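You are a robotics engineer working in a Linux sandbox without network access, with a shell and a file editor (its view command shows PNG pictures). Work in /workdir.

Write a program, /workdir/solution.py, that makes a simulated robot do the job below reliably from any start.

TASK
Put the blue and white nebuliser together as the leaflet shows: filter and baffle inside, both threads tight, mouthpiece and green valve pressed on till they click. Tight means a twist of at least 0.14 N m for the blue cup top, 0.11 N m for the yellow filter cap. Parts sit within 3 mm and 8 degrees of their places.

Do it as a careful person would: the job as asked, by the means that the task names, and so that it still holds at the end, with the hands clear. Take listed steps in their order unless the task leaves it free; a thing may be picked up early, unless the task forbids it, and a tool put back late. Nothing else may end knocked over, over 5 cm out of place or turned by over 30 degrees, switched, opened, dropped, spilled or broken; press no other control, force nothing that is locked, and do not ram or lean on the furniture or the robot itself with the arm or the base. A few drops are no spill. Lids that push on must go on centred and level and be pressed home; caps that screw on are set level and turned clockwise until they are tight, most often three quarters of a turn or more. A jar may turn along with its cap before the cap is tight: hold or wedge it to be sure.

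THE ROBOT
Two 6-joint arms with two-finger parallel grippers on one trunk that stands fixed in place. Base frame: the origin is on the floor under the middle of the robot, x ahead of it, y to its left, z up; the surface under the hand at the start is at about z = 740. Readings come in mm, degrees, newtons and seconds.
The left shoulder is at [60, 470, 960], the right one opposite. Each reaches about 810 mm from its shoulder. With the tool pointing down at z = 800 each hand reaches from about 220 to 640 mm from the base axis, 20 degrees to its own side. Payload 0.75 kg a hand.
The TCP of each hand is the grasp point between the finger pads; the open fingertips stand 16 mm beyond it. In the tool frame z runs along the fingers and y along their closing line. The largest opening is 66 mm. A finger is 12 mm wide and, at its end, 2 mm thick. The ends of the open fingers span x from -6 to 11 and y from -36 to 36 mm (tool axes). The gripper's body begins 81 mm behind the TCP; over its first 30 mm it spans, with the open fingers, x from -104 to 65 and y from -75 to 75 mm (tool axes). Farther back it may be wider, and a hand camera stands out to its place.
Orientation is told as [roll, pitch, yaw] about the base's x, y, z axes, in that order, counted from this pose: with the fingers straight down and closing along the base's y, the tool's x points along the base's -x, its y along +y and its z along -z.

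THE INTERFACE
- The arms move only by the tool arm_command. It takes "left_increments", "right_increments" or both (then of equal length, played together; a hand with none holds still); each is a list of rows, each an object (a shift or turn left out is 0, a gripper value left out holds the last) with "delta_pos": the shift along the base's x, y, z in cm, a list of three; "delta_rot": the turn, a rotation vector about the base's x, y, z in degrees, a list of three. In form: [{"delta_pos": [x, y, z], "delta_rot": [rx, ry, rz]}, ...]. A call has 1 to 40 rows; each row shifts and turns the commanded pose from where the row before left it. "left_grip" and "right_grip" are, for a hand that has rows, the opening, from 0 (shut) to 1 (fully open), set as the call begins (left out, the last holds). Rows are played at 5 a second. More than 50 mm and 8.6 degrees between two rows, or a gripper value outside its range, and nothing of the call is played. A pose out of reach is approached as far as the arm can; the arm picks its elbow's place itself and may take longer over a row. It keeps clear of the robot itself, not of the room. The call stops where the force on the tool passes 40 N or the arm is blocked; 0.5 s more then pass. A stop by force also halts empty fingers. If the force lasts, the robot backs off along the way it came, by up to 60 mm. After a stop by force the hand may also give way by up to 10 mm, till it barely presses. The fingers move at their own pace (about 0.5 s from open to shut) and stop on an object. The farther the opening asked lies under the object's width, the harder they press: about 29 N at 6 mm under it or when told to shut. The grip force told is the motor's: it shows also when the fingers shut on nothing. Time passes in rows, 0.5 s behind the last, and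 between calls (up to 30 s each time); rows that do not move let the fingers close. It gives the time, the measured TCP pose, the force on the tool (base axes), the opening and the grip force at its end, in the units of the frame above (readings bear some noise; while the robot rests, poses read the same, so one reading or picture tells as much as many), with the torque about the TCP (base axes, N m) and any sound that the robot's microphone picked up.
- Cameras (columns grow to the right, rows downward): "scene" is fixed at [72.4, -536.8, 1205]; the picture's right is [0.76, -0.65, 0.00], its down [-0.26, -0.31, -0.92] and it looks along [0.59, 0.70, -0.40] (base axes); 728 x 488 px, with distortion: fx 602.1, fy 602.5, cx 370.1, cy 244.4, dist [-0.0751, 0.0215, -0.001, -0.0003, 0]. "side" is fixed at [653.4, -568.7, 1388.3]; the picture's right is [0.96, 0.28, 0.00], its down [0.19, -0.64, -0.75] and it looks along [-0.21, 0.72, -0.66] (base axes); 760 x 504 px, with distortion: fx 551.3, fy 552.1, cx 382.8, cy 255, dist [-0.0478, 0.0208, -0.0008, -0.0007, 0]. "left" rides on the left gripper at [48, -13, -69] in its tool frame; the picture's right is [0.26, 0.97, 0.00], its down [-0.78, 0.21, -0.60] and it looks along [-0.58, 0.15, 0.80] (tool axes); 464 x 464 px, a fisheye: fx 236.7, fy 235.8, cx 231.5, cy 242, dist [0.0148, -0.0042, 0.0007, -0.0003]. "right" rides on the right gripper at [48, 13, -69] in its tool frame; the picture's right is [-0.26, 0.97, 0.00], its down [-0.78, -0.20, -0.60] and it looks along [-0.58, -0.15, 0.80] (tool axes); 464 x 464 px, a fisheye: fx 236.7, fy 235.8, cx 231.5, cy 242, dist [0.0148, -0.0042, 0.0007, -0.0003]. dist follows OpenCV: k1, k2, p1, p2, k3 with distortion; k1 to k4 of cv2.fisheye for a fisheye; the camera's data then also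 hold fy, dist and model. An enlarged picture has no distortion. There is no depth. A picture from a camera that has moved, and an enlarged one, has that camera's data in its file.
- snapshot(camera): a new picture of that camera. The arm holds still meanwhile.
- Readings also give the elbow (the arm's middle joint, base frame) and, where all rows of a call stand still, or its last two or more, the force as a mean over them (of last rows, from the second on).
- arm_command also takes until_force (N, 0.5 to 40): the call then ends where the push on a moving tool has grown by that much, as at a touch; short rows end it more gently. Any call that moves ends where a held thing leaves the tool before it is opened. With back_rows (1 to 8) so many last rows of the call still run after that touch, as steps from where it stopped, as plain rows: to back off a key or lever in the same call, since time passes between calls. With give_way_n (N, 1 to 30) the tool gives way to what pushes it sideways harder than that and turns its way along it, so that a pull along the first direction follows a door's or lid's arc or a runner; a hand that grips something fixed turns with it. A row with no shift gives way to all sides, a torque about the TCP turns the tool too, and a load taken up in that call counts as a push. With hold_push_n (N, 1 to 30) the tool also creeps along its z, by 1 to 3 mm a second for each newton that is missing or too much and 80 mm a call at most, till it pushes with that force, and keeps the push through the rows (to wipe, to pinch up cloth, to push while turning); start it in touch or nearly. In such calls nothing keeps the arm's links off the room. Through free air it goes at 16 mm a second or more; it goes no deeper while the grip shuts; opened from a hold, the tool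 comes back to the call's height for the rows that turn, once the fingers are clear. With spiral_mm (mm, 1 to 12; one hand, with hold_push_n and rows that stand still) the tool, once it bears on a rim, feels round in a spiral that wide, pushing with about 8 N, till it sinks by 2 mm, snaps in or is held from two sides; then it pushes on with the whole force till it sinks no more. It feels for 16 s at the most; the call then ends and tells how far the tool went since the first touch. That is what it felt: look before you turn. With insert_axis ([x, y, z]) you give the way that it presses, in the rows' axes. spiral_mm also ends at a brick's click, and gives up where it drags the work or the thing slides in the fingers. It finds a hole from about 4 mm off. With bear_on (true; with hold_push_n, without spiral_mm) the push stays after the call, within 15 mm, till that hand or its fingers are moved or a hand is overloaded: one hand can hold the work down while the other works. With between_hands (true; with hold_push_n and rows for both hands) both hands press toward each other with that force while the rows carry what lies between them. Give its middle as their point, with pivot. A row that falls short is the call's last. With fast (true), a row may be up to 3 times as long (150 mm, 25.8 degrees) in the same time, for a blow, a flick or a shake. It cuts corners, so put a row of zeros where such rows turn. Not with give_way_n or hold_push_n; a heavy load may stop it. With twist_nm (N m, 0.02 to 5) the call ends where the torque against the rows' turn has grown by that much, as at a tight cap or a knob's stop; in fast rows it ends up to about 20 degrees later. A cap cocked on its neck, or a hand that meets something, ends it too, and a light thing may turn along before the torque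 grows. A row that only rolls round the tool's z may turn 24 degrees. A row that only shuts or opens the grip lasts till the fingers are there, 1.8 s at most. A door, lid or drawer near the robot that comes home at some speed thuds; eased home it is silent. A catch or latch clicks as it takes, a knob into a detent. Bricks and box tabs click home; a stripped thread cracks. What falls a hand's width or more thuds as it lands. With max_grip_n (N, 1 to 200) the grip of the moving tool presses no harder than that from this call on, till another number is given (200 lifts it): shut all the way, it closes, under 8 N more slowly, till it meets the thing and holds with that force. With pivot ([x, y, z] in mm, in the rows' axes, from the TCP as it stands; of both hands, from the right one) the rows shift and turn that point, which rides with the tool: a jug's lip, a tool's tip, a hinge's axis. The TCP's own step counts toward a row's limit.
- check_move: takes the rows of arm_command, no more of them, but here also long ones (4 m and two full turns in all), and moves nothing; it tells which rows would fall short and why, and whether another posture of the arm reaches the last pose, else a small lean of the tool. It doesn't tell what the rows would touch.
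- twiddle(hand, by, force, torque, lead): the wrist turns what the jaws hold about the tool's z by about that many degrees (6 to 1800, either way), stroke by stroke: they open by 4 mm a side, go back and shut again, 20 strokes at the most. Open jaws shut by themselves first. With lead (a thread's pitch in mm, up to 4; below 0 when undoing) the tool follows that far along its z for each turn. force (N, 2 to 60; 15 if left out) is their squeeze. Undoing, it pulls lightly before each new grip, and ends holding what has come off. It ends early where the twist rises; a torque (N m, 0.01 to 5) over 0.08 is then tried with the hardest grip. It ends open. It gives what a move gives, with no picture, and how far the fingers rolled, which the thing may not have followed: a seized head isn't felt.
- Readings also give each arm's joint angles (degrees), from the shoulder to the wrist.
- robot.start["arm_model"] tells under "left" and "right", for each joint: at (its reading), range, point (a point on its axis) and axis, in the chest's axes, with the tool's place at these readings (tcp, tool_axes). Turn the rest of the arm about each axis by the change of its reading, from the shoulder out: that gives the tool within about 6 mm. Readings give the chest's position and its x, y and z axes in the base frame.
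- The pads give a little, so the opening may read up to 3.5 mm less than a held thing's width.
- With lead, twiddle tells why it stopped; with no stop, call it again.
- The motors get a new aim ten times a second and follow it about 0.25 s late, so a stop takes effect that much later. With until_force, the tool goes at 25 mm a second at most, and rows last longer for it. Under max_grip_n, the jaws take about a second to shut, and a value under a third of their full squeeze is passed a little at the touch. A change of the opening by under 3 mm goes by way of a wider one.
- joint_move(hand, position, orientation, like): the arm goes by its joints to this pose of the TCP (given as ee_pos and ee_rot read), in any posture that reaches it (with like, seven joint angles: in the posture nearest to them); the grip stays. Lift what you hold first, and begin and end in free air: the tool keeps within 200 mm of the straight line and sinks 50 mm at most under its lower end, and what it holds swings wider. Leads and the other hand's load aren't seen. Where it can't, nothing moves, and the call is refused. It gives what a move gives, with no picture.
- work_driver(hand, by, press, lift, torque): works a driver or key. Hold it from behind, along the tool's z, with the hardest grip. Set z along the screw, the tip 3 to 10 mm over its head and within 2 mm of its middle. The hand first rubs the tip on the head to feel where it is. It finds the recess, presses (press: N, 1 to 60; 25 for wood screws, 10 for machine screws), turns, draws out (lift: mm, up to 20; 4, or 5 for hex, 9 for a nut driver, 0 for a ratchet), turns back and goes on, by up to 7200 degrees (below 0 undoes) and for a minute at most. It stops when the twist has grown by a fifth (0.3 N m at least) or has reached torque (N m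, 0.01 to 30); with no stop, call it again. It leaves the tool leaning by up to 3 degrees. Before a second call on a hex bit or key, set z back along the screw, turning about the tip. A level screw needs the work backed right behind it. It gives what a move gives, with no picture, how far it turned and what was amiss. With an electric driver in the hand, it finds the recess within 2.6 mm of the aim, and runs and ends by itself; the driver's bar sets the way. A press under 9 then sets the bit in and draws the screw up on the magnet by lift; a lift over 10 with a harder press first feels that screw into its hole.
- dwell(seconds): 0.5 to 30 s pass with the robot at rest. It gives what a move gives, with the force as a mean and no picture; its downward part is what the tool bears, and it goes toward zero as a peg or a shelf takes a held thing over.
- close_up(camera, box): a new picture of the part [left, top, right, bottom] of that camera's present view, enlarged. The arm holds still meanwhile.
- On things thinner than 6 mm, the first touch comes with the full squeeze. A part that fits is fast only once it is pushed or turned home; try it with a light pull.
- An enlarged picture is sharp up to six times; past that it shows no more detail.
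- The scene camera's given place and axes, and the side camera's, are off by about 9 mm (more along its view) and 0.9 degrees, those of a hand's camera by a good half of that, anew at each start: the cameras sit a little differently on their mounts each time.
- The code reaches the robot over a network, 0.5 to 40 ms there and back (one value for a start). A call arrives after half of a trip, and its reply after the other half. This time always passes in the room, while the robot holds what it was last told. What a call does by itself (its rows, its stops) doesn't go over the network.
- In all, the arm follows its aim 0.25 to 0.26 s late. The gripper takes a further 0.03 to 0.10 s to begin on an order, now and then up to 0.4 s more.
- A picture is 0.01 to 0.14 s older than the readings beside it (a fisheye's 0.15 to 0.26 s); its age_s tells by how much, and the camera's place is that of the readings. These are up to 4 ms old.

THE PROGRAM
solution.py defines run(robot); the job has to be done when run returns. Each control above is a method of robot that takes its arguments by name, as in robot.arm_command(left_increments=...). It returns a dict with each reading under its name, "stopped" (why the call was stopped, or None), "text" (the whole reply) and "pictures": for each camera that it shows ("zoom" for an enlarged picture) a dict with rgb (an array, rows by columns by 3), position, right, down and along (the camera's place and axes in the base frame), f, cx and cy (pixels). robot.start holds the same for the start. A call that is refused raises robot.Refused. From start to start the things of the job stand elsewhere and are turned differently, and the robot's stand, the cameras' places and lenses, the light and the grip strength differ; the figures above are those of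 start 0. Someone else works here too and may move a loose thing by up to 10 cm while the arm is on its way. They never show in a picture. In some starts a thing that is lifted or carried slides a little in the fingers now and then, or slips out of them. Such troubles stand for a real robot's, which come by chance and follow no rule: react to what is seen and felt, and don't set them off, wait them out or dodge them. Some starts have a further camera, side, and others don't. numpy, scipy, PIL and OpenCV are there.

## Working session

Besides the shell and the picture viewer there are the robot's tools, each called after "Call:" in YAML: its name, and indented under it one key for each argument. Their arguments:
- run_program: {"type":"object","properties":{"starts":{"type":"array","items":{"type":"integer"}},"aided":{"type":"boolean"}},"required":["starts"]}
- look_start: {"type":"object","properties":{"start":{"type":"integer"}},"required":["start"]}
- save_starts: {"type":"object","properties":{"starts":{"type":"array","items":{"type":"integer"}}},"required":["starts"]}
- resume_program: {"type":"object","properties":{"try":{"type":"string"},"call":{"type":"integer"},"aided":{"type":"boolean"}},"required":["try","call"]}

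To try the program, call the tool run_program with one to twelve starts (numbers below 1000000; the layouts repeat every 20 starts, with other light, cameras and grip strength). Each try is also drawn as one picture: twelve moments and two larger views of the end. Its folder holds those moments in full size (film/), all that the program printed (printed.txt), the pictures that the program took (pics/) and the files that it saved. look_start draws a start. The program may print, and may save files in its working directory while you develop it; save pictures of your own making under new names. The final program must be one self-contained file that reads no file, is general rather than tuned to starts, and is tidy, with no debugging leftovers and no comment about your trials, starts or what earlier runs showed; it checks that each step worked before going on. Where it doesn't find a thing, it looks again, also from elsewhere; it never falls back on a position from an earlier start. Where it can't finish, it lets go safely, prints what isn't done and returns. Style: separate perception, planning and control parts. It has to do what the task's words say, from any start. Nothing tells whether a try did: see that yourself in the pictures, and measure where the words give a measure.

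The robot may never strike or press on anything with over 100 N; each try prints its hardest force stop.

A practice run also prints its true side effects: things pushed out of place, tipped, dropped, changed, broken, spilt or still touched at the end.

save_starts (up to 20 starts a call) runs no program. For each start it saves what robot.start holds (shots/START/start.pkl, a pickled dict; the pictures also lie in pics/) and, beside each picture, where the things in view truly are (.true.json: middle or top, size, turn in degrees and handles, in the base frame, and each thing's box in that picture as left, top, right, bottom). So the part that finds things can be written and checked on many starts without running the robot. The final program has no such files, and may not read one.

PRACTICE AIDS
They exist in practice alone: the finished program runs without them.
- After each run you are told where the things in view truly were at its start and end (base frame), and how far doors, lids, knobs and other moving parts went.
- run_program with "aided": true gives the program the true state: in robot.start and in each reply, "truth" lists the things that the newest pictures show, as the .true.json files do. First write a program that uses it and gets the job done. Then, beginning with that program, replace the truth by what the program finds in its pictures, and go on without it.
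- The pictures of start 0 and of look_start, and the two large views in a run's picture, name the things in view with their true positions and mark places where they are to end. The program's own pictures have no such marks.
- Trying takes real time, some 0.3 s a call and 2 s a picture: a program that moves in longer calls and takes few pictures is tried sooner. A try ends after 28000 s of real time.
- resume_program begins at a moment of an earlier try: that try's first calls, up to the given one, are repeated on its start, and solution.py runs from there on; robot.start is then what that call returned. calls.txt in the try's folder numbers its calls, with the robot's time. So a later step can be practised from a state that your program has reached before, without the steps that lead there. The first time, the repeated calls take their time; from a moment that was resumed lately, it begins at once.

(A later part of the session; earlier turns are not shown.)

```bash
cd /workdir && ls . src dev runs && wc -l src/*.py && cat solution.py && cat dev/harness.py dev/build.sh
```

```text
.:
dev
pics
runs
shots
solution.py
src
start0

dev:
__pycache__
build.sh
bundle.py
exp0.py
fing_data.py
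fing_fit.py
harness.py
joints.py
kin.py
mont.py
neb.py
rect.py
shapes.py
util.py
vis.py

runs:
002_start0
003_start0
004_start16
004_start6
004_start9
005_start0
006_start16
006_start3
006_start6
007_start3
007_start6
008_start3
009_start3
010_start3
011_start3
012_start3
013_start3
014_start3
015_start3
016_start3
017_start3
018_start3
019_start3
020_start3
021_start3
022_start3

src:
a_geometry.py
b_shapes.py
c_vision.py
d_world.py
e_control.py
f_plan.py
g_job.py
   91 src/a_geometry.py
  234 src/b_shapes.py
  197 src/c_vision.py
  164 src/d_world.py
  197 src/e_control.py
   58 src/f_plan.py
  130 src/g_job.py
 1071 total
import sys; sys.path.insert(0,'/workdir/dev')
from harness import *
def body(j):
    arm=j.left; R=arm.robot; W=j.world; e=-arm.sign*np.eye(6)[5]
    arm.grip(0); way=turn(-25*UP)@arm.pose[:3,0]; p0=arm.pose[:3,3]; log(way)
    def st(t): log('             ',t,'d',arm.pose[:3,3]-p0,'twist %.2f'%(arm.torque@arm.pose[:3,2]*-1),'top',R.truth['top']['yaw'],'cup',R.truth['cup']['yaw'],'rel',wrapped(R.truth['top']['yaw']-R.truth['cup']['yaw']),R.truth['top']['foot_top_z'],R.truth['top']['tilt'],R.truth['compressor']['centre'],R.truth['compressor']['yaw'])
    for s in (2,3,4,4,5,6,6,7,8,8,9,10,10):
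        arm.follow([arm.joints+e*k for k in (0,2,4,6)],s*way-8*UP); st(s)
    arm.relax(); st('relaxed'); arm.grip(60); st('open'); j.look(arm)
def run(robot): launch(robot,body,'/workdir/runs/021_start3/ck_regrip.pkl')
"""dev wrapper: logs calls, saves overlays, checkpoints"""
import sys,os,pickle,time,builtins,traceback,json
import numpy as np, cv2
import neb
from neb import *
np.set_printoptions(suppress=True,precision=1,linewidth=220)
NAMES={'nebuliser compressor':'compressor','white air filter':'filter','medicine cup':'cup','orange baffle':'baffle','yellow filter cap':'cap','blue cup top':'top','white mouthpiece':'mouthpiece','green valve cap':'valve'}
def log(*a):
    with open('log.txt','a') as f: builtins.print(*a,file=f)
neb.log=log
class Rob:
    def __init__(s,r): s.r=r; s.start=r.start; s.Refused=r.Refused; s.n=0; s.L=[('start',{},r.start)]; s.truth={}; s.t=0
    def __getattr__(s,n):
        def f(**k):
            r=getattr(s.r,n)(**k); s.n+=1; s.L.append((n,k,r))
            for t in r.get('truth') or []:
                if t['name'] in NAMES: s.truth[NAMES[t['name']]]=t
            if 'left_ee_pos' in r:
                s.t=r['t']; h=k.get('hand') or ('left' if 'left_increments' in k else 'right')
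                extra=[l[:200] for l in r['text'].split('\n') if l and not any(l.startswith(p) for p in ('t:','left_','right_','chest','left joints','right joints','truth'))]
                opts={a:(round(b,2) if isinstance(b,float) else b) for a,b in k.items() if 'increments' not in a}
                log('  #%d %.1f %s %s'%(s.n,r['t'],h[0],n if n!='arm_command' else len(k[h+'_increments'])),r[h+'_ee_pos'],r[h+'_ee_rot'],'F',r[h+'_wrist_force'],'T',r[h+'_torque'],'w',r[h+'_gripper_width'],r[h+'_grip_force'],opts or '',extra or '')
            return r
        return f
def tpose(n,t):
    p=upright((*t['centre'][:2],t['foot_top_z'][0]),t['yaw'])
    return p@shift(y=17) if n=='mouthpiece' else p
def overlay(sight,up=2):
    v=sight.view; im=cv2.resize(v.rgb,None,fx=up,fy=up,interpolation=cv2.INTER_CUBIC); cam=inverse(sight.camera())
    for n,o in sight.outlines.items():
        if n not in sight.world.parent or not len(o.edges): continue
        uv=(v.project(carry(cam@sight.world.pose(n),o.edges[:,POINT]))+.5)*up-.5
        for p,c,k in zip(uv,o.trust,o.edges[:,KEY]):
            cv2.circle(im,(int(p[0]*8),int(p[1]*8)),7,((0,255,0) if k.any() else (0,255,255)) if c>.4 else (255,0,0),-1,cv2.LINE_AA,3)
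    return im
LAST=[None]
_init=Sight.__init__
def init(s,*a,**k): _init(s,*a,**k); LAST[0]=s
Sight.__init__=init
_look=Job.look
def look(s,arm,*w,**k):
    t0=time.process_time(); seen=_look(s,arm,*w,**k); S=LAST[0]; R=arm.robot; W=s.world
    os.makedirs('ov',exist_ok=True); cv2.imwrite('ov/%03d.jpg'%R.n,overlay(S)[...,::-1],[cv2.IMWRITE_JPEG_QUALITY,92])
    log('LOOK #%d %s %s %.1fs'%(R.n,arm.side,w,time.process_time()-t0),'err',W.mean[W.slots[arm.side]])
    for n,o in S.outlines.items():
        if o.shown<.1 or n not in W.parent: continue
        p=W.pose(n); t=R.truth.get(n); par=W.parent[n]
        rel=inverse(W.pose(par))@p
        log('     %s%-10s sh %.2f sc %.2f'%('+' if n in seen else '-',n,o.shown,o.score),p[:3,3],'yaw %.1f'%yaw_of(p),
            ('in %s %s tilt %s'%(getattr(par,'side',par),rel[:3,3],np.degrees(rel[:2,2])) if par is not None else ''),
            ('TRUE %s yaw %s tilt %s'%(tpose(n,t)[:3,3],t['yaw'],t.get('tilt')) if t else ''))
    return seen
Job.look=look
def save(job,tag):
    R=job.left.robot; job.left.robot=job.right.robot=None
    pickle.dump((R.n,job),open('ck_%s.pkl'%tag,'wb')); job.left.robot=job.right.robot=R; log('CHECKPOINT',tag,R.n)
neb.save=save
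def launch(robot,body=None,ck=None):
    R=Rob(robot)
    try:
        if ck:
            R.n,job=pickle.load(open(ck,'rb')); job.left.robot=job.right.robot=R
        else: job=Job(R)
        body(job) if body else job.run()
    except Exception: log(traceback.format_exc()); print(traceback.format_exc()[-600:])
    finally: pickle.dump(R.L,open('log.pkl','wb'))
#!/bin/bash
cat /workdir/src/[a-g]_*.py > /workdir/dev/neb.py
```

```bash
cd /workdir && cat src/a_geometry.py src/b_shapes.py src/c_vision.py
```

```text
"""Puts the nebuliser together, step by step as its leaflet shows.

The hand cameras do all the seeing. Outlines of the known shapes are fitted to their pictures, which tells
both where the things are and how far the hands really lie from their readings.
Lengths are in mm, angles in degrees, forces in N; poses are 4 x 4 matrices.
"""
from typing import NamedTuple

import cv2
import numpy as np
from scipy.spatial import ConvexHull
from scipy.spatial.transform import Rotation

UP = np.array([0.0, 0.0, 1.0])
TOOL_DOWN = np.diag([-1.0, 1.0, -1.0])
TABLE = 740.0
TRAY_FLOOR = 4.0


class Trouble(Exception):
    """A step did not work out."""


# ======================================================================================================
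# Geometry
# ======================================================================================================

def unit(v):
    return v / (np.linalg.norm(v, axis=-1, keepdims=True) + 1e-12)


def turn(vector):
    """The rotation matrix of a rotation vector."""
    return cv2.Rodrigues(np.radians(np.array(vector, float)))[0]


def turn_vector(matrix):
    return Rotation.from_matrix(matrix).as_rotvec(degrees=True)


def frame(rotation=np.eye(3), origin=(0, 0, 0)):
    pose = np.eye(4)
    pose[:3, :3], pose[:3, 3] = rotation, origin
    return pose


def frame_of_axes(axes, origin):
    u, _, v = np.linalg.svd(np.array(axes, float).T)
    return frame(u @ v, origin)


def shift(x=0.0, y=0.0, z=0.0):
    return frame(origin=(x, y, z))


def upright(origin, yaw=0.0):
    return frame(turn(yaw * UP), origin)


def yaw_of(pose):
    """How far the y axis of a pose is turned about the vertical."""
    return np.degrees(np.arctan2(-pose[0, 1], pose[1, 1]))


def wrapped(angle):
    return (angle + 180) % 360 - 180


def inverse(pose):
    return frame(pose[:3, :3].T, -pose[:3, :3].T @ pose[:3, 3])


def carry(pose, points):
    return np.asarray(points, float) @ pose[:3, :3].T + pose[:3, 3]


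def nudge(change):
    """The pose of a shift and a rotation vector."""
    return frame(turn(change[3:6]), change[:3])


def gap(start, end):
    """Shift and rotation vector from one pose to another, in the axes that both are given in."""
    return np.r_[end[:3, 3] - start[:3, 3], turn_vector(end[:3, :3] @ start[:3, :3].T)]


def between(start, end, share):
    step = share * gap(start, end)
    return frame(turn(step[3:]) @ start[:3, :3], start[:3, 3] + step[:3])


# ======================================================================================================
# Perception: the shapes of things
# ======================================================================================================

# How a thing differs from what lies behind it, as (brighter, redder than blue, greener).
CONTRAST = {'any': (0, 0, 0), 'white': (1, -0.2, 0), 'dark': (-1, 0, 0), 'blue': (0, -1, 0),
            'yellow': (0, 0.7, 0.7), 'orange': (0, 1, -0.3), 'green': (0, 0, 1), 'clear': (0.2, -0.8, 1)}

# The columns of a table of edge points.
POINT, TANGENT, NORMAL, KEY, LENGTH = slice(0, 3), slice(3, 6), slice(6, 9), slice(9, 12), 12


def contrast(colour):
    return unit(np.array(CONTRAST[colour], float))


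def edge_table(points, tangent, normal, key, length):
    edges = np.empty((len(points), 13))
    edges[:, POINT], edges[:, TANGENT], edges[:, NORMAL] = points, tangent, normal
    edges[:, KEY], edges[:, LENGTH] = key, length
    return edges


def perimeter(core, radius):
    """Samples round a rectangle with rounded corners: centre, outward way, straight length and arc."""
    count = int(np.clip(0.9 * radius, 7, 16))
    corners = np.array([(1, 1), (-1, 1), (-1, -1), (1, -1), (1, 1)]) * core
    rows = []
    for quarter, (here, following) in enumerate(zip(corners, corners[1:])):
        for angle in (quarter + (np.arange(count) + 0.5) / count) * np.pi / 2:
            rows.append([*here, 0, np.cos(angle), np.sin(angle), 0, 0, np.pi / 2 / count])
        length, angle = np.linalg.norm(following - here), (quarter + 1) * np.pi / 2
        steps = int(np.ceil(length / 4))
        for step in range(steps):
            centre = here + (step + 0.5) / steps * (following - here)
            rows.append([*centre, 0, np.cos(angle), np.sin(angle), 0, length / steps, 0])
    rows = np.array(rows)
    return rows[:, :3], rows[:, 3:6], rows[:, 6], rows[:, 7]


class Lathe:
    """A profile of (radius, height, sharpness of the crease) swept round an axis or a rectangular core."""

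    def __init__(self, profile, colour, at=(0, 0, 0), core=(0, 0)):
        self.r, self.z, self.crease = np.array(profile, float).T
        self.at, self.core, self.key = np.array(at, float), np.array(core, float), contrast(colour)
        self.normal = unit(np.c_[np.diff(self.z), -np.diff(self.r)])
        self.centre, self.out, self.straight, self.arc = perimeter(self.core, self.r.max())
        self.hulls = [np.r_[self.ring(i), self.ring(i + 1)] for i in np.flatnonzero(self.normal[:, 0] > 0.01)]
        self.bottom = self.z.min() - 0.5
        section = np.zeros((int(10 * np.ptp(self.z)) + 12, int(10 * self.r.max()) + 8), np.uint8)
        corners = np.c_[np.where(self.r > 0, 10 * self.r, -5), 10 * (self.z - self.bottom)]
        cv2.fillPoly(section, [np.round(corners).astype(np.int32)], 1)
        self.section = cv2.erode(section, np.ones((5, 5), np.uint8))

    def ring(self, i):
        return self.at + self.centre + self.r[i] * self.out + self.z[i] * UP

    def contains(self, points):
        points = points - self.at
        beyond = np.maximum(np.abs(points[..., :2]) - self.core, 0)
        row = np.clip(10 * (points[..., 2] - self.bottom), 0, self.section.shape[0] - 1)
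        column = np.minimum(10 * np.hypot(beyond[..., 0], beyond[..., 1]), self.section.shape[1] - 1)
        return self.section[row.astype(int), column.astype(int)] > 0

    def edges(self, eye):
        return [*self.rims(eye - self.at), *self.flanks(eye - self.at)]

    def rims(self, eye):
        reach = ((eye - self.centre) * self.out).sum(1)
        facing = [nr * (reach - self.r[i]) + nz * (eye[2] - self.z[i]) > 0
                  for i, (nr, nz) in enumerate(self.normal)]
        for i in range(1, len(self.r) - 1):
            below, above = self.normal[i - 1], self.normal[i]
            convex = below[0] * above[1] > below[1] * above[0]
            normal = (below + above)[0] * self.out + (below + above)[1] * UP
            length = self.straight + self.r[i] * self.arc
            for chosen, key, weight in (((facing[i - 1] != facing[i]) & convex, self.key, 1),
                                        (facing[i - 1] & facing[i], 0, self.crease[i])):
                if weight and chosen.any():
                    yield edge_table(self.ring(i), np.cross(UP, self.out), normal, key, weight * length)[chosen]

    def flanks(self, eye):
        for signs in [(1, 1), (1, -1), (-1, 1), (-1, -1)] if self.core.any() else [(0, 0)]:
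            axis = np.r_[self.core * signs, 0]
            x, y, height = eye - axis
            for i in np.flatnonzero(self.normal[:, 0] > 0.05):
                nr, nz = self.normal[i]
                cosine = (self.r[i] - nz * (height - self.z[i]) / nr) / (np.hypot(x, y) + 1e-9)
                if abs(cosine) >= 1:
                    continue
                dr, dz = self.r[i + 1] - self.r[i], self.z[i + 1] - self.z[i]
                count = int(np.ceil(np.hypot(dr, dz) / 1.5))
                share = (np.arange(count) + 0.5) / count
                for angle in np.arctan2(y, x) + np.arccos(cosine) * np.array([1, -1]):
                    out = np.array([np.cos(angle), np.sin(angle), 0])
                    if (out[:2] * signs >= 0).all():
                        points = np.outer(self.r[i] + share * dr, out) + np.outer(self.z[i] + share * dz, UP)
                        yield edge_table(self.at + axis + points, unit(dr * out + dz * UP), nr * out + nz * UP,
                                         self.key, np.hypot(dr, dz) / count)


class Border:
    """A closed line where a colour ends: inside it (side 1), outside it (side -1) or, on a wall, below it."""
    hulls = ()

    def __init__(self, radius, at, colour, side=1, core=(0, 0), wall=False):
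        centre, out, straight, arc = perimeter(np.array(core, float), radius)
        self.facing = out if wall else UP
        self.table = edge_table(centre + radius * out + at, np.cross(UP, out), UP if wall else side * out,
                                contrast(colour), straight + radius * arc)

    def contains(self, points):
        return False

    def edges(self, eye):
        return [self.table[(unit(eye - self.table[:, POINT]) * self.facing).sum(1) > 0.2]]


class Block:
    """The convex hull of some corners; keep picks the points of its outline that are real edges."""

    def __init__(self, corners, colour, keep=None):
        self.corners, self.key, self.keep = np.array(corners, float), contrast(colour), keep
        hull = ConvexHull(self.corners)
        self.planes = hull.equations
        self.sides = [(*(set(hull.simplices[f]) & set(hull.simplices[g])), f, g)
                      for f, neighbours in enumerate(hull.neighbors) for g in neighbours if f < g]
        self.hulls = [np.concatenate([np.linspace(*self.corners[[a, b]], 5) for a, b, _, _ in self.sides])]

    def contains(self, points):
        return (points @ self.planes[:, :3].T + self.planes[:, 3]).max(-1) < -0.25

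    def edges(self, eye):
        facing = self.planes[:, :3] @ eye + self.planes[:, 3] > 0
        tables = []
        for a, b, f, g in self.sides:
            if facing[f] != facing[g]:
                along = self.corners[b] - self.corners[a]
                count = int(np.ceil(np.linalg.norm(along)))
                points = self.corners[a] + np.outer((np.arange(count) + 0.5) / count, along)
                table = edge_table(points, unit(along), self.planes[f, :3] + self.planes[g, :3], self.key,
                                   np.linalg.norm(along) / count)
                tables.append(table[self.keep(points)] if self.keep else table)
        return tables


class Shape:
    """Pieces that make up one rigid thing, with the origin in the middle of its foot."""

    def __init__(self, *pieces):
        self.pieces = pieces
        self.hulls = [hull for piece in pieces for hull in piece.hulls]
        size = np.linalg.norm(np.ptp(np.concatenate(self.hulls), axis=0)) if self.hulls else 1.0
        self.depths = 0.6 * 1.15 ** np.arange(np.log(size / 0.6) / np.log(1.15))

    def hit(self, origins, ways, pieces):
        points = origins[:, None] + ways[:, None] * self.depths[:, None]
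        inside = np.zeros(points.shape[:2], bool)
        for piece in pieces:
            inside |= piece.contains(points)
        return inside.any(1)

    def edges(self, eye):
        """The edges that show from eye. One with the thing itself behind it has no known contrast."""
        tables = [np.zeros((0, 13))]
        for piece in self.pieces:
            edges = np.concatenate([tables[0], *piece.edges(eye)])
            edges = edges[~self.hit(edges[:, POINT], unit(eye - edges[:, POINT]), self.pieces)]
            sight = unit(edges[:, POINT] - eye)
            edges[:, NORMAL] = unit(edges[:, NORMAL] - sight * (edges[:, NORMAL] * sight).sum(1, keepdims=True))
            alike = [other for other in self.pieces if other.hulls and piece.hulls and (other.key == piece.key).all()]
            inner = self.hit(edges[:, POINT] + 0.4 * edges[:, NORMAL], sight, alike) & edges[:, KEY].any(1)
            edges[inner, KEY] = 0
            edges[inner, LENGTH] *= 0.5
            tables.append(edges)
        return np.concatenate(tables)


def spout_pieces():
    sections = [(-8, 23, 10, 9), (-22, 24, 10.3, 8), (-39, 26.5, 12.6, 6), (-47, 27.5, 12.5, 5)]
    angle = np.linspace(0, 2 * np.pi, 16, endpoint=False)
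    ovals = [np.c_[wide * np.cos(angle), np.full(16, y), z + high * np.sin(angle)] for y, z, wide, high in sections]
    joins = [y for y, *_ in sections[:-1]]
    return [Block(np.r_[a, b], 'white', lambda points: abs(points[:, 1:2] - joins).min(1) > 0.1)
            for a, b in zip(ovals, ovals[1:])]


def finger_shape(side):
    """A finger in the tool's axes, with its tip on the plane y = 0."""
    tip = [(9.5, 0, 15), (-0.5, 0, 15), (9.35, 1.8, 15), (0.2, 1.8, 15),
           (19.5, 5.5, -41), (-20.7, 5.5, -41), (20.2, 26.5, -41), (1.5, 21, -41)]
    knuckle = [(x, y, z) for z, xs, ys in ((-38, (-21, 21), (5, 28)), (-55, (-26, 36), (5, 45)),
                                           (-70, (-26, 36), (5, 45))) for x in xs for y in ys]
    return Shape(Block(np.array(tip) * (1, side, 1), 'dark', lambda points: points[:, 2] > -25),
                 Block(np.array(knuckle) * (1, side, 1), 'dark', lambda points: np.zeros(len(points), bool)))


# The compressor's axes: x runs to the filter's end, y from the button's side to the back.
DECK = 62.0
HALF_DEPTH = 57.5
SOCKET_AT = np.array([50.0, 8.0, 0.0])
HOLDER_AT = np.array([-38.0, 8.0, 0.0])
SOCKET = [(8.7, 62, 0), (11.9, 62, 0), (11.9, 71.7, 0), (10.7, 73, 0), (8.7, 73, 1), (8.7, 62, 0)]
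HOUSING = [(0, 0, 0), (22.2, 0, 0), (23.4, 0.8, 0), (23.4, 13, 0), (23, 13.1, 0), (23, 60.2, 1), (21.8, 62, 0),
           (0, 62, 0)]
PROFILES = {
    'filter': ('white', [(0, 0, 0), (6.9, 0, 0), (8, 1.1, 0), (8, 22.8, 0.5), (6.9, 24, 0), (0, 24, 0)]),
    'cap': ('yellow', [(0, 23, 0), (13, 23, 0), (13, 0, 0), (15.2, 0, 0), (15.9, 0.7, 0), (15.9, 23.7, 0.5),
                       (14.1, 27, 0.5), (0, 27, 0)]),
    'cup': ('clear', [(0, 0, 0), (12.5, 0, 0), (13.4, 1, 0), (13.4, 19, 0), (20.4, 27.5, 0), (20.4, 51.8, 0.5),
                      (17.4, 51.8, 0), (17.2, 61.1, 0), (16.4, 62, 0), (15.5, 62, 0.5), (15.5, 27, 0), (0, 27, 0)]),
    'baffle': ('orange', [(0, 0, 0), (7.3, 0, 0), (7.3, 19.6, 0), (10.4, 22.1, 0), (10.4, 23.9, 0), (4.9, 28, 0),
                          (4.9, 48.7, 0.3), (4, 50, 0.3), (0, 50, 0)]),
    'top': ('blue', [(6.8, 26, 0), (18, 11, 0), (18, 0, 0), (21.4, 0, 0), (22.4, 0.8, 0), (22.4, 12.8, 0.3),
                     (20.5, 17.3, 0), (17.2, 20.5, 0), (12.4, 24.3, 0), (12.5, 28, 0.5), (9.4, 28, 0),
                     (9.4, 38.8, 0.3), (8.4, 40, 0), (6.8, 40, 1), (6.8, 26, 0)]),
    'mouthpiece': ('white', [(0, 0, 0), (12.3, 0, 0), (13, 0.6, 0), (13, 33.5, 0.5), (7, 34, 0), (7, 41.8, 0.3),
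                             (5.9, 43, 0), (0, 43, 0)]),
    'valve': ('green', [(0, 0, 0), (10.4, 0, 0), (10.9, 0.5, 0), (10.9, 14.4, 0.5), (9.5, 16, 0.5), (0, 16, 0)]),
}

# Every thing has a round piece, by which it is sought.
ROUND = {name: Shape(Lathe(profile, colour)) for name, (colour, profile) in PROFILES.items()}
SHAPES = dict(ROUND)
SHAPES['mouthpiece'] = Shape(*ROUND['mouthpiece'].pieces, *spout_pieces())
SHAPES['compressor'] = Shape(Lathe(HOUSING, 'any', core=(62, 34.5)), Lathe(SOCKET, 'blue', SOCKET_AT),
                             Border(18.3, HOLDER_AT + DECK * UP, 'blue'),
                             Border(15.6, HOLDER_AT + DECK * UP, 'blue', side=-1),
                             Border(23.4, 13.1 * UP, 'blue', core=(62, 34.5), wall=True))
ROUND['compressor'] = Shape(Lathe(SOCKET, 'blue'))
FINGERS = {side: finger_shape(side) for side in (1, -1)}


# ======================================================================================================
# Perception: outlines in pictures
# ======================================================================================================

class View:
    """A fisheye picture from a hand camera."""

    def __init__(self, picture):
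        self.rgb = picture['rgb']
        self.height, self.width = self.rgb.shape[:2]
        self.focal = np.array([picture['f'], picture['fy']])
        self.centre = np.array([picture['cx'], picture['cy']])
        self.distortion = picture['dist']
        self.per_degree = np.radians(picture['f'])
        red, green, blue = cv2.split(np.log(cv2.GaussianBlur(self.rgb.astype(np.float32), (0, 0), 0.7) + 12))
        self.tone = cv2.merge([(red + green + blue) / 3, red - blue, green - (red + blue) / 2])
        rows, columns = np.mgrid[:self.height, :self.width]
        self.free = np.zeros((self.height, self.width), bool)
        self.free[3:-3, 3:-3] = (np.hypot(columns - self.centre[0], rows - self.centre[1])
                                 < 1.05 * self.focal[0])[3:-3, 3:-3]

    def project(self, points):
        radius = np.hypot(points[..., 0], points[..., 1]) + 1e-9
        angle = np.arctan2(radius, points[..., 2])
        square, (k1, k2, k3, k4) = angle * angle, self.distortion
        scale = angle * (1 + square * (k1 + square * (k2 + square * (k3 + square * k4)))) / radius
        return points[..., :2] * scale[..., None] * self.focal + self.centre

    def sample(self, pixels):
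        return cv2.remap(self.tone, pixels.astype(np.float32), None, cv2.INTER_LINEAR,
                         borderMode=cv2.BORDER_REPLICATE)

    def within(self, pixels, mask):
        whole = np.clip(np.round(pixels), 0, (self.width - 1, self.height - 1)).astype(int)
        return mask[whole[..., 1], whole[..., 0]]

    def cover(self, shape, pose, margin=2):
        """The pixels that a shape at this pose in the camera's frame hides."""
        mask = np.zeros((self.height, self.width), np.uint8)
        for hull in shape.hulls:
            points = carry(pose, hull)
            points = points[points[:, 2] > 3]
            if len(points) > 2:
                cv2.fillConvexPoly(mask, cv2.convexHull(np.round(self.project(points)).astype(np.int32)), 1)
        return cv2.dilate(mask, cv2.getStructuringElement(cv2.MORPH_ELLIPSE, (2 * margin + 1,) * 2)) > 0


class Outline:
    """The edges of one shape, matched against the edges in one view."""

    def __init__(self, view, shape, mask, farthest=30, above=-np.inf):
        self.view, self.shape, self.mask, self.farthest, self.above = view, shape, mask, farthest, above
        self.shown = self.score = 0.0

    def lay(self, pose):
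        """Lays the shape into the picture, at a pose in the camera's frame."""
        edges = self.shape.edges(inverse(pose)[:3, 3])
        edges = edges[edges[:, POINT][:, 2] > self.above]
        pixels = self.view.project(carry(pose, edges[:, POINT]))
        whole = edges[:, LENGTH].sum()
        shown = self.view.within(pixels, self.mask)
        self.edges, self.pixels = edges[shown], pixels[shown]
        self.shown = self.edges[:, LENGTH].sum() / (whole + 1e-9)
        points = self.edges[:, POINT]
        slope = np.stack([self.view.project(carry(pose, points + step)) - self.pixels
                          for step in 0.01 * np.eye(3)], -1) / 0.01
        along = np.einsum('nij,nj->ni', slope, self.edges[:, TANGENT])
        across = unit(along[:, ::-1] * (1, -1))
        outward = np.einsum('ni,nij,nj->n', across, slope, self.edges[:, NORMAL])
        self.across = across * np.where(outward < 0, -1, 1)[:, None]
        self.length = self.edges[:, LENGTH] * np.linalg.norm(along, axis=1)
        pull = np.einsum('ni,nij->nj', self.across, slope)
        self.jacobian = np.c_[pull, np.radians(np.cross(points, pull))]

    def search(self, reach):
        """Finds the likeliest edges of the picture, up to reach pixels across each edge point."""
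        self.found = self.strength = np.zeros((len(self.edges), 1))
        if not len(self.edges):
            return
        steps = np.arange(-np.ceil(reach) - 4, np.ceil(reach) + 5)
        line = self.pixels[:, None] + self.across[:, None] * steps[:, None]
        aside = 1.5 * (self.across[:, ::-1] * (-1, 1))[:, None]
        left, middle, right = (self.view.sample(line + k * aside) for k in (-1, 0, 1))
        tone = (left + middle + right) / 3
        change = tone[:, :-2] - tone[:, 2:]
        size, keys = np.linalg.norm(change * (1, 1, 1.5), axis=2), self.edges[:, KEY]
        size = np.where(keys.any(1)[:, None], np.minimum(size, 2 * (change * keys[:, None]).sum(2)), size)
        before, here, after = size[:, :-2], size[:, 1:-1], size[:, 2:]
        peak = (here > before) & (here >= after) & self.view.within(line[:, 2:-2], self.mask)
        slant = np.linalg.norm((left - right)[:, 2:-2], axis=2)
        strength = peak * np.maximum(here - 0.8 * slant - 0.012, 0)
        place = steps[2:-2] + np.clip(0.5 * (before - after) / np.minimum(before - 2 * here + after, -1e-6), -0.5, 0.5)
        best = np.argsort(-strength, axis=1)[:, :5]
        strength, self.found = np.take_along_axis(strength, best, 1), np.take_along_axis(place, best, 1)
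        self.strength = strength / (strength + 0.06)

    def match(self, pose, blur):
        """The normal equations that draw the pose onto the found edges within about blur pixels."""
        moved = (self.across * (self.view.project(carry(pose, self.edges[:, POINT])) - self.pixels)).sum(1)
        miss = self.found - moved[:, None]
        likely = self.strength ** 2 * np.exp(-0.5 * (miss / blur) ** 2)
        total = likely.sum(1)
        self.trust = total / (total + 0.04)
        self.score = self.trust @ self.length / (self.length.sum() + 1e-9)
        weighted = self.jacobian.T * self.trust * self.length / (25 * blur ** 2)
        return weighted @ self.jacobian, weighted @ ((likely * miss).sum(1) / (total + 1e-12))


def align(outlines, place, mean, covariance):
    """Updates a Gaussian estimate so that the outlines, at the poses place(estimate), meet the picture."""
    estimate, posterior = mean.copy(), covariance
    poses = place(mean)
    links = np.zeros((len(outlines), 6, len(mean)))
    for k in np.flatnonzero(np.diag(covariance)):
        for link, pose, other in zip(links, poses, place(mean + 0.01 * (np.arange(len(mean)) == k))):
            if not np.array_equal(pose, other):
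                link[:, k] = gap(np.eye(4), inverse(pose) @ other) / 0.01
    reaches = []
    for outline, link, pose in zip(outlines, links, poses):
        outline.lay(pose)
        doubt = ((outline.jacobian @ link @ covariance @ link.T) * outline.jacobian).sum(1)
        reaches.append(np.clip(2.5 * np.sqrt(doubt.max(initial=0)), 3, outline.farthest))
    stages = 2 + int(np.log(max(reaches, default=3) / 2) / np.log(2.2))
    for stage in range(stages):
        narrowed = [min(reach, 2 * 2.2 ** (stages - 1 - stage)) for reach in reaches]
        for outline, pose, reach in zip(outlines, place(estimate), narrowed):
            outline.lay(pose)
            outline.search(reach)
        for share in (0.5, 0.42, 0.35, 0.3, 0.25, 0.2):
            information, pull = np.zeros_like(covariance), np.zeros_like(mean)
            for outline, link, pose, reach in zip(outlines, links, place(estimate), narrowed):
                matrix, vector = outline.match(pose, max(share * reach, 0.6))
                information += link.T @ matrix @ link
                pull += link.T @ vector
            posterior = np.linalg.solve(np.eye(len(mean)) + covariance @ information, covariance)
            estimate += 1.3 * (mean + posterior @ (pull + information @ (estimate - mean)) - estimate)
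    for outline, pose in zip(outlines, place(estimate)):
        outline.match(pose, 0.8)
    return estimate, (posterior + posterior.T) / 2


def edge_contrast(view, mask, edges, to_camera, offsets):
    """For each offset of the edges, how much of them shows the contrast that they should have."""
    edges = edges[edges[:, KEY].any(1)]
    edges = edges[::len(edges) // 60 + 1]
    if not len(edges):
        return np.zeros(len(offsets))
    points = offsets[:, None] + edges[:, POINT]
    inner, outer = (view.project(carry(to_camera, points + way * edges[:, NORMAL])) for way in (-2.2, 2.2))
    change = ((view.sample(inner) - view.sample(outer)) * edges[:, KEY]).sum(2)
    weight = (view.within(inner, mask) & view.within(outer, mask)) * edges[:, LENGTH]
    return (weight * change / (abs(change) + 0.15)).sum(1) / (weight.sum(1) + 0.3 * edges[:, LENGTH].sum())


def scan(view, mask, camera, shape, centre, radius, count=3):
    """The likeliest places of a round, upright shape, level with centre and within radius of it."""
    cell, grid = 48.0, np.arange(-22.5, 24, 3)
    offsets = np.array([(x, y, 0) for x in grid for y in grid])
    spread = cell * np.arange(-np.round(radius / cell), np.round(radius / cell) + 1)
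    places, scores = [np.zeros((0, 3))], [np.zeros(0)]
    for middle in (centre + (x, y, 0) for x in spread for y in spread if np.hypot(x, y) < radius + cell / 2):
        seen_at = carry(inverse(camera), middle)
        if seen_at[2] > 0.4 * np.linalg.norm(seen_at):
            places.append(middle + offsets)
            scores.append(edge_contrast(view, mask, shape.edges(camera[:3, 3] - middle), inverse(camera), places[-1]))
    places, scores, best = np.concatenate(places), np.concatenate(scores), []
    while len(best) < count and scores.max(initial=0) > max(0.08, 0.5 * best[0][0] if best else 0):
        best.append((scores.max(), places[scores.argmax()]))
        scores = scores * (np.linalg.norm(places - best[-1][1], axis=1) > 15)
    return [place for _, place in best]


def sweep(view, mask, camera, shape, pivot, anchor):
    """The likeliest upright pose of a shape whose point anchor lies at pivot."""
    def merit(pose):
        outline = Outline(view, shape, mask)
        outline.lay(inverse(camera) @ pose)
        outline.search(5)
        outline.match(inverse(camera) @ pose, 3)
        return outline.score * np.sqrt(outline.shown)

    return max((upright(pivot, yaw) @ frame(origin=-anchor) for yaw in range(0, 360, 8)), key=merit)


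def finger_poses(opening):
    return [(FINGERS[side], shift(y=side * opening / 2)) for side in (1, -1)]


def fit_mount(views, told):
    """Where a camera really sits on its hand, from (view, opening) pairs that show the fingers."""
    fingers = [(view, *finger) for view, opening in views for finger in finger_poses(opening)]
    outlines = [Outline(view, shape, view.free) for view, shape, _ in fingers]
    change, _ = align(outlines, lambda x: [inverse(told @ nudge(x)) @ pose for *_, pose in fingers],
                      np.zeros(6), np.diag(np.square([4, 4, 6, 0.4, 0.4, 0.4])))
    return told @ nudge(change), min(outline.score for outline in outlines)
```

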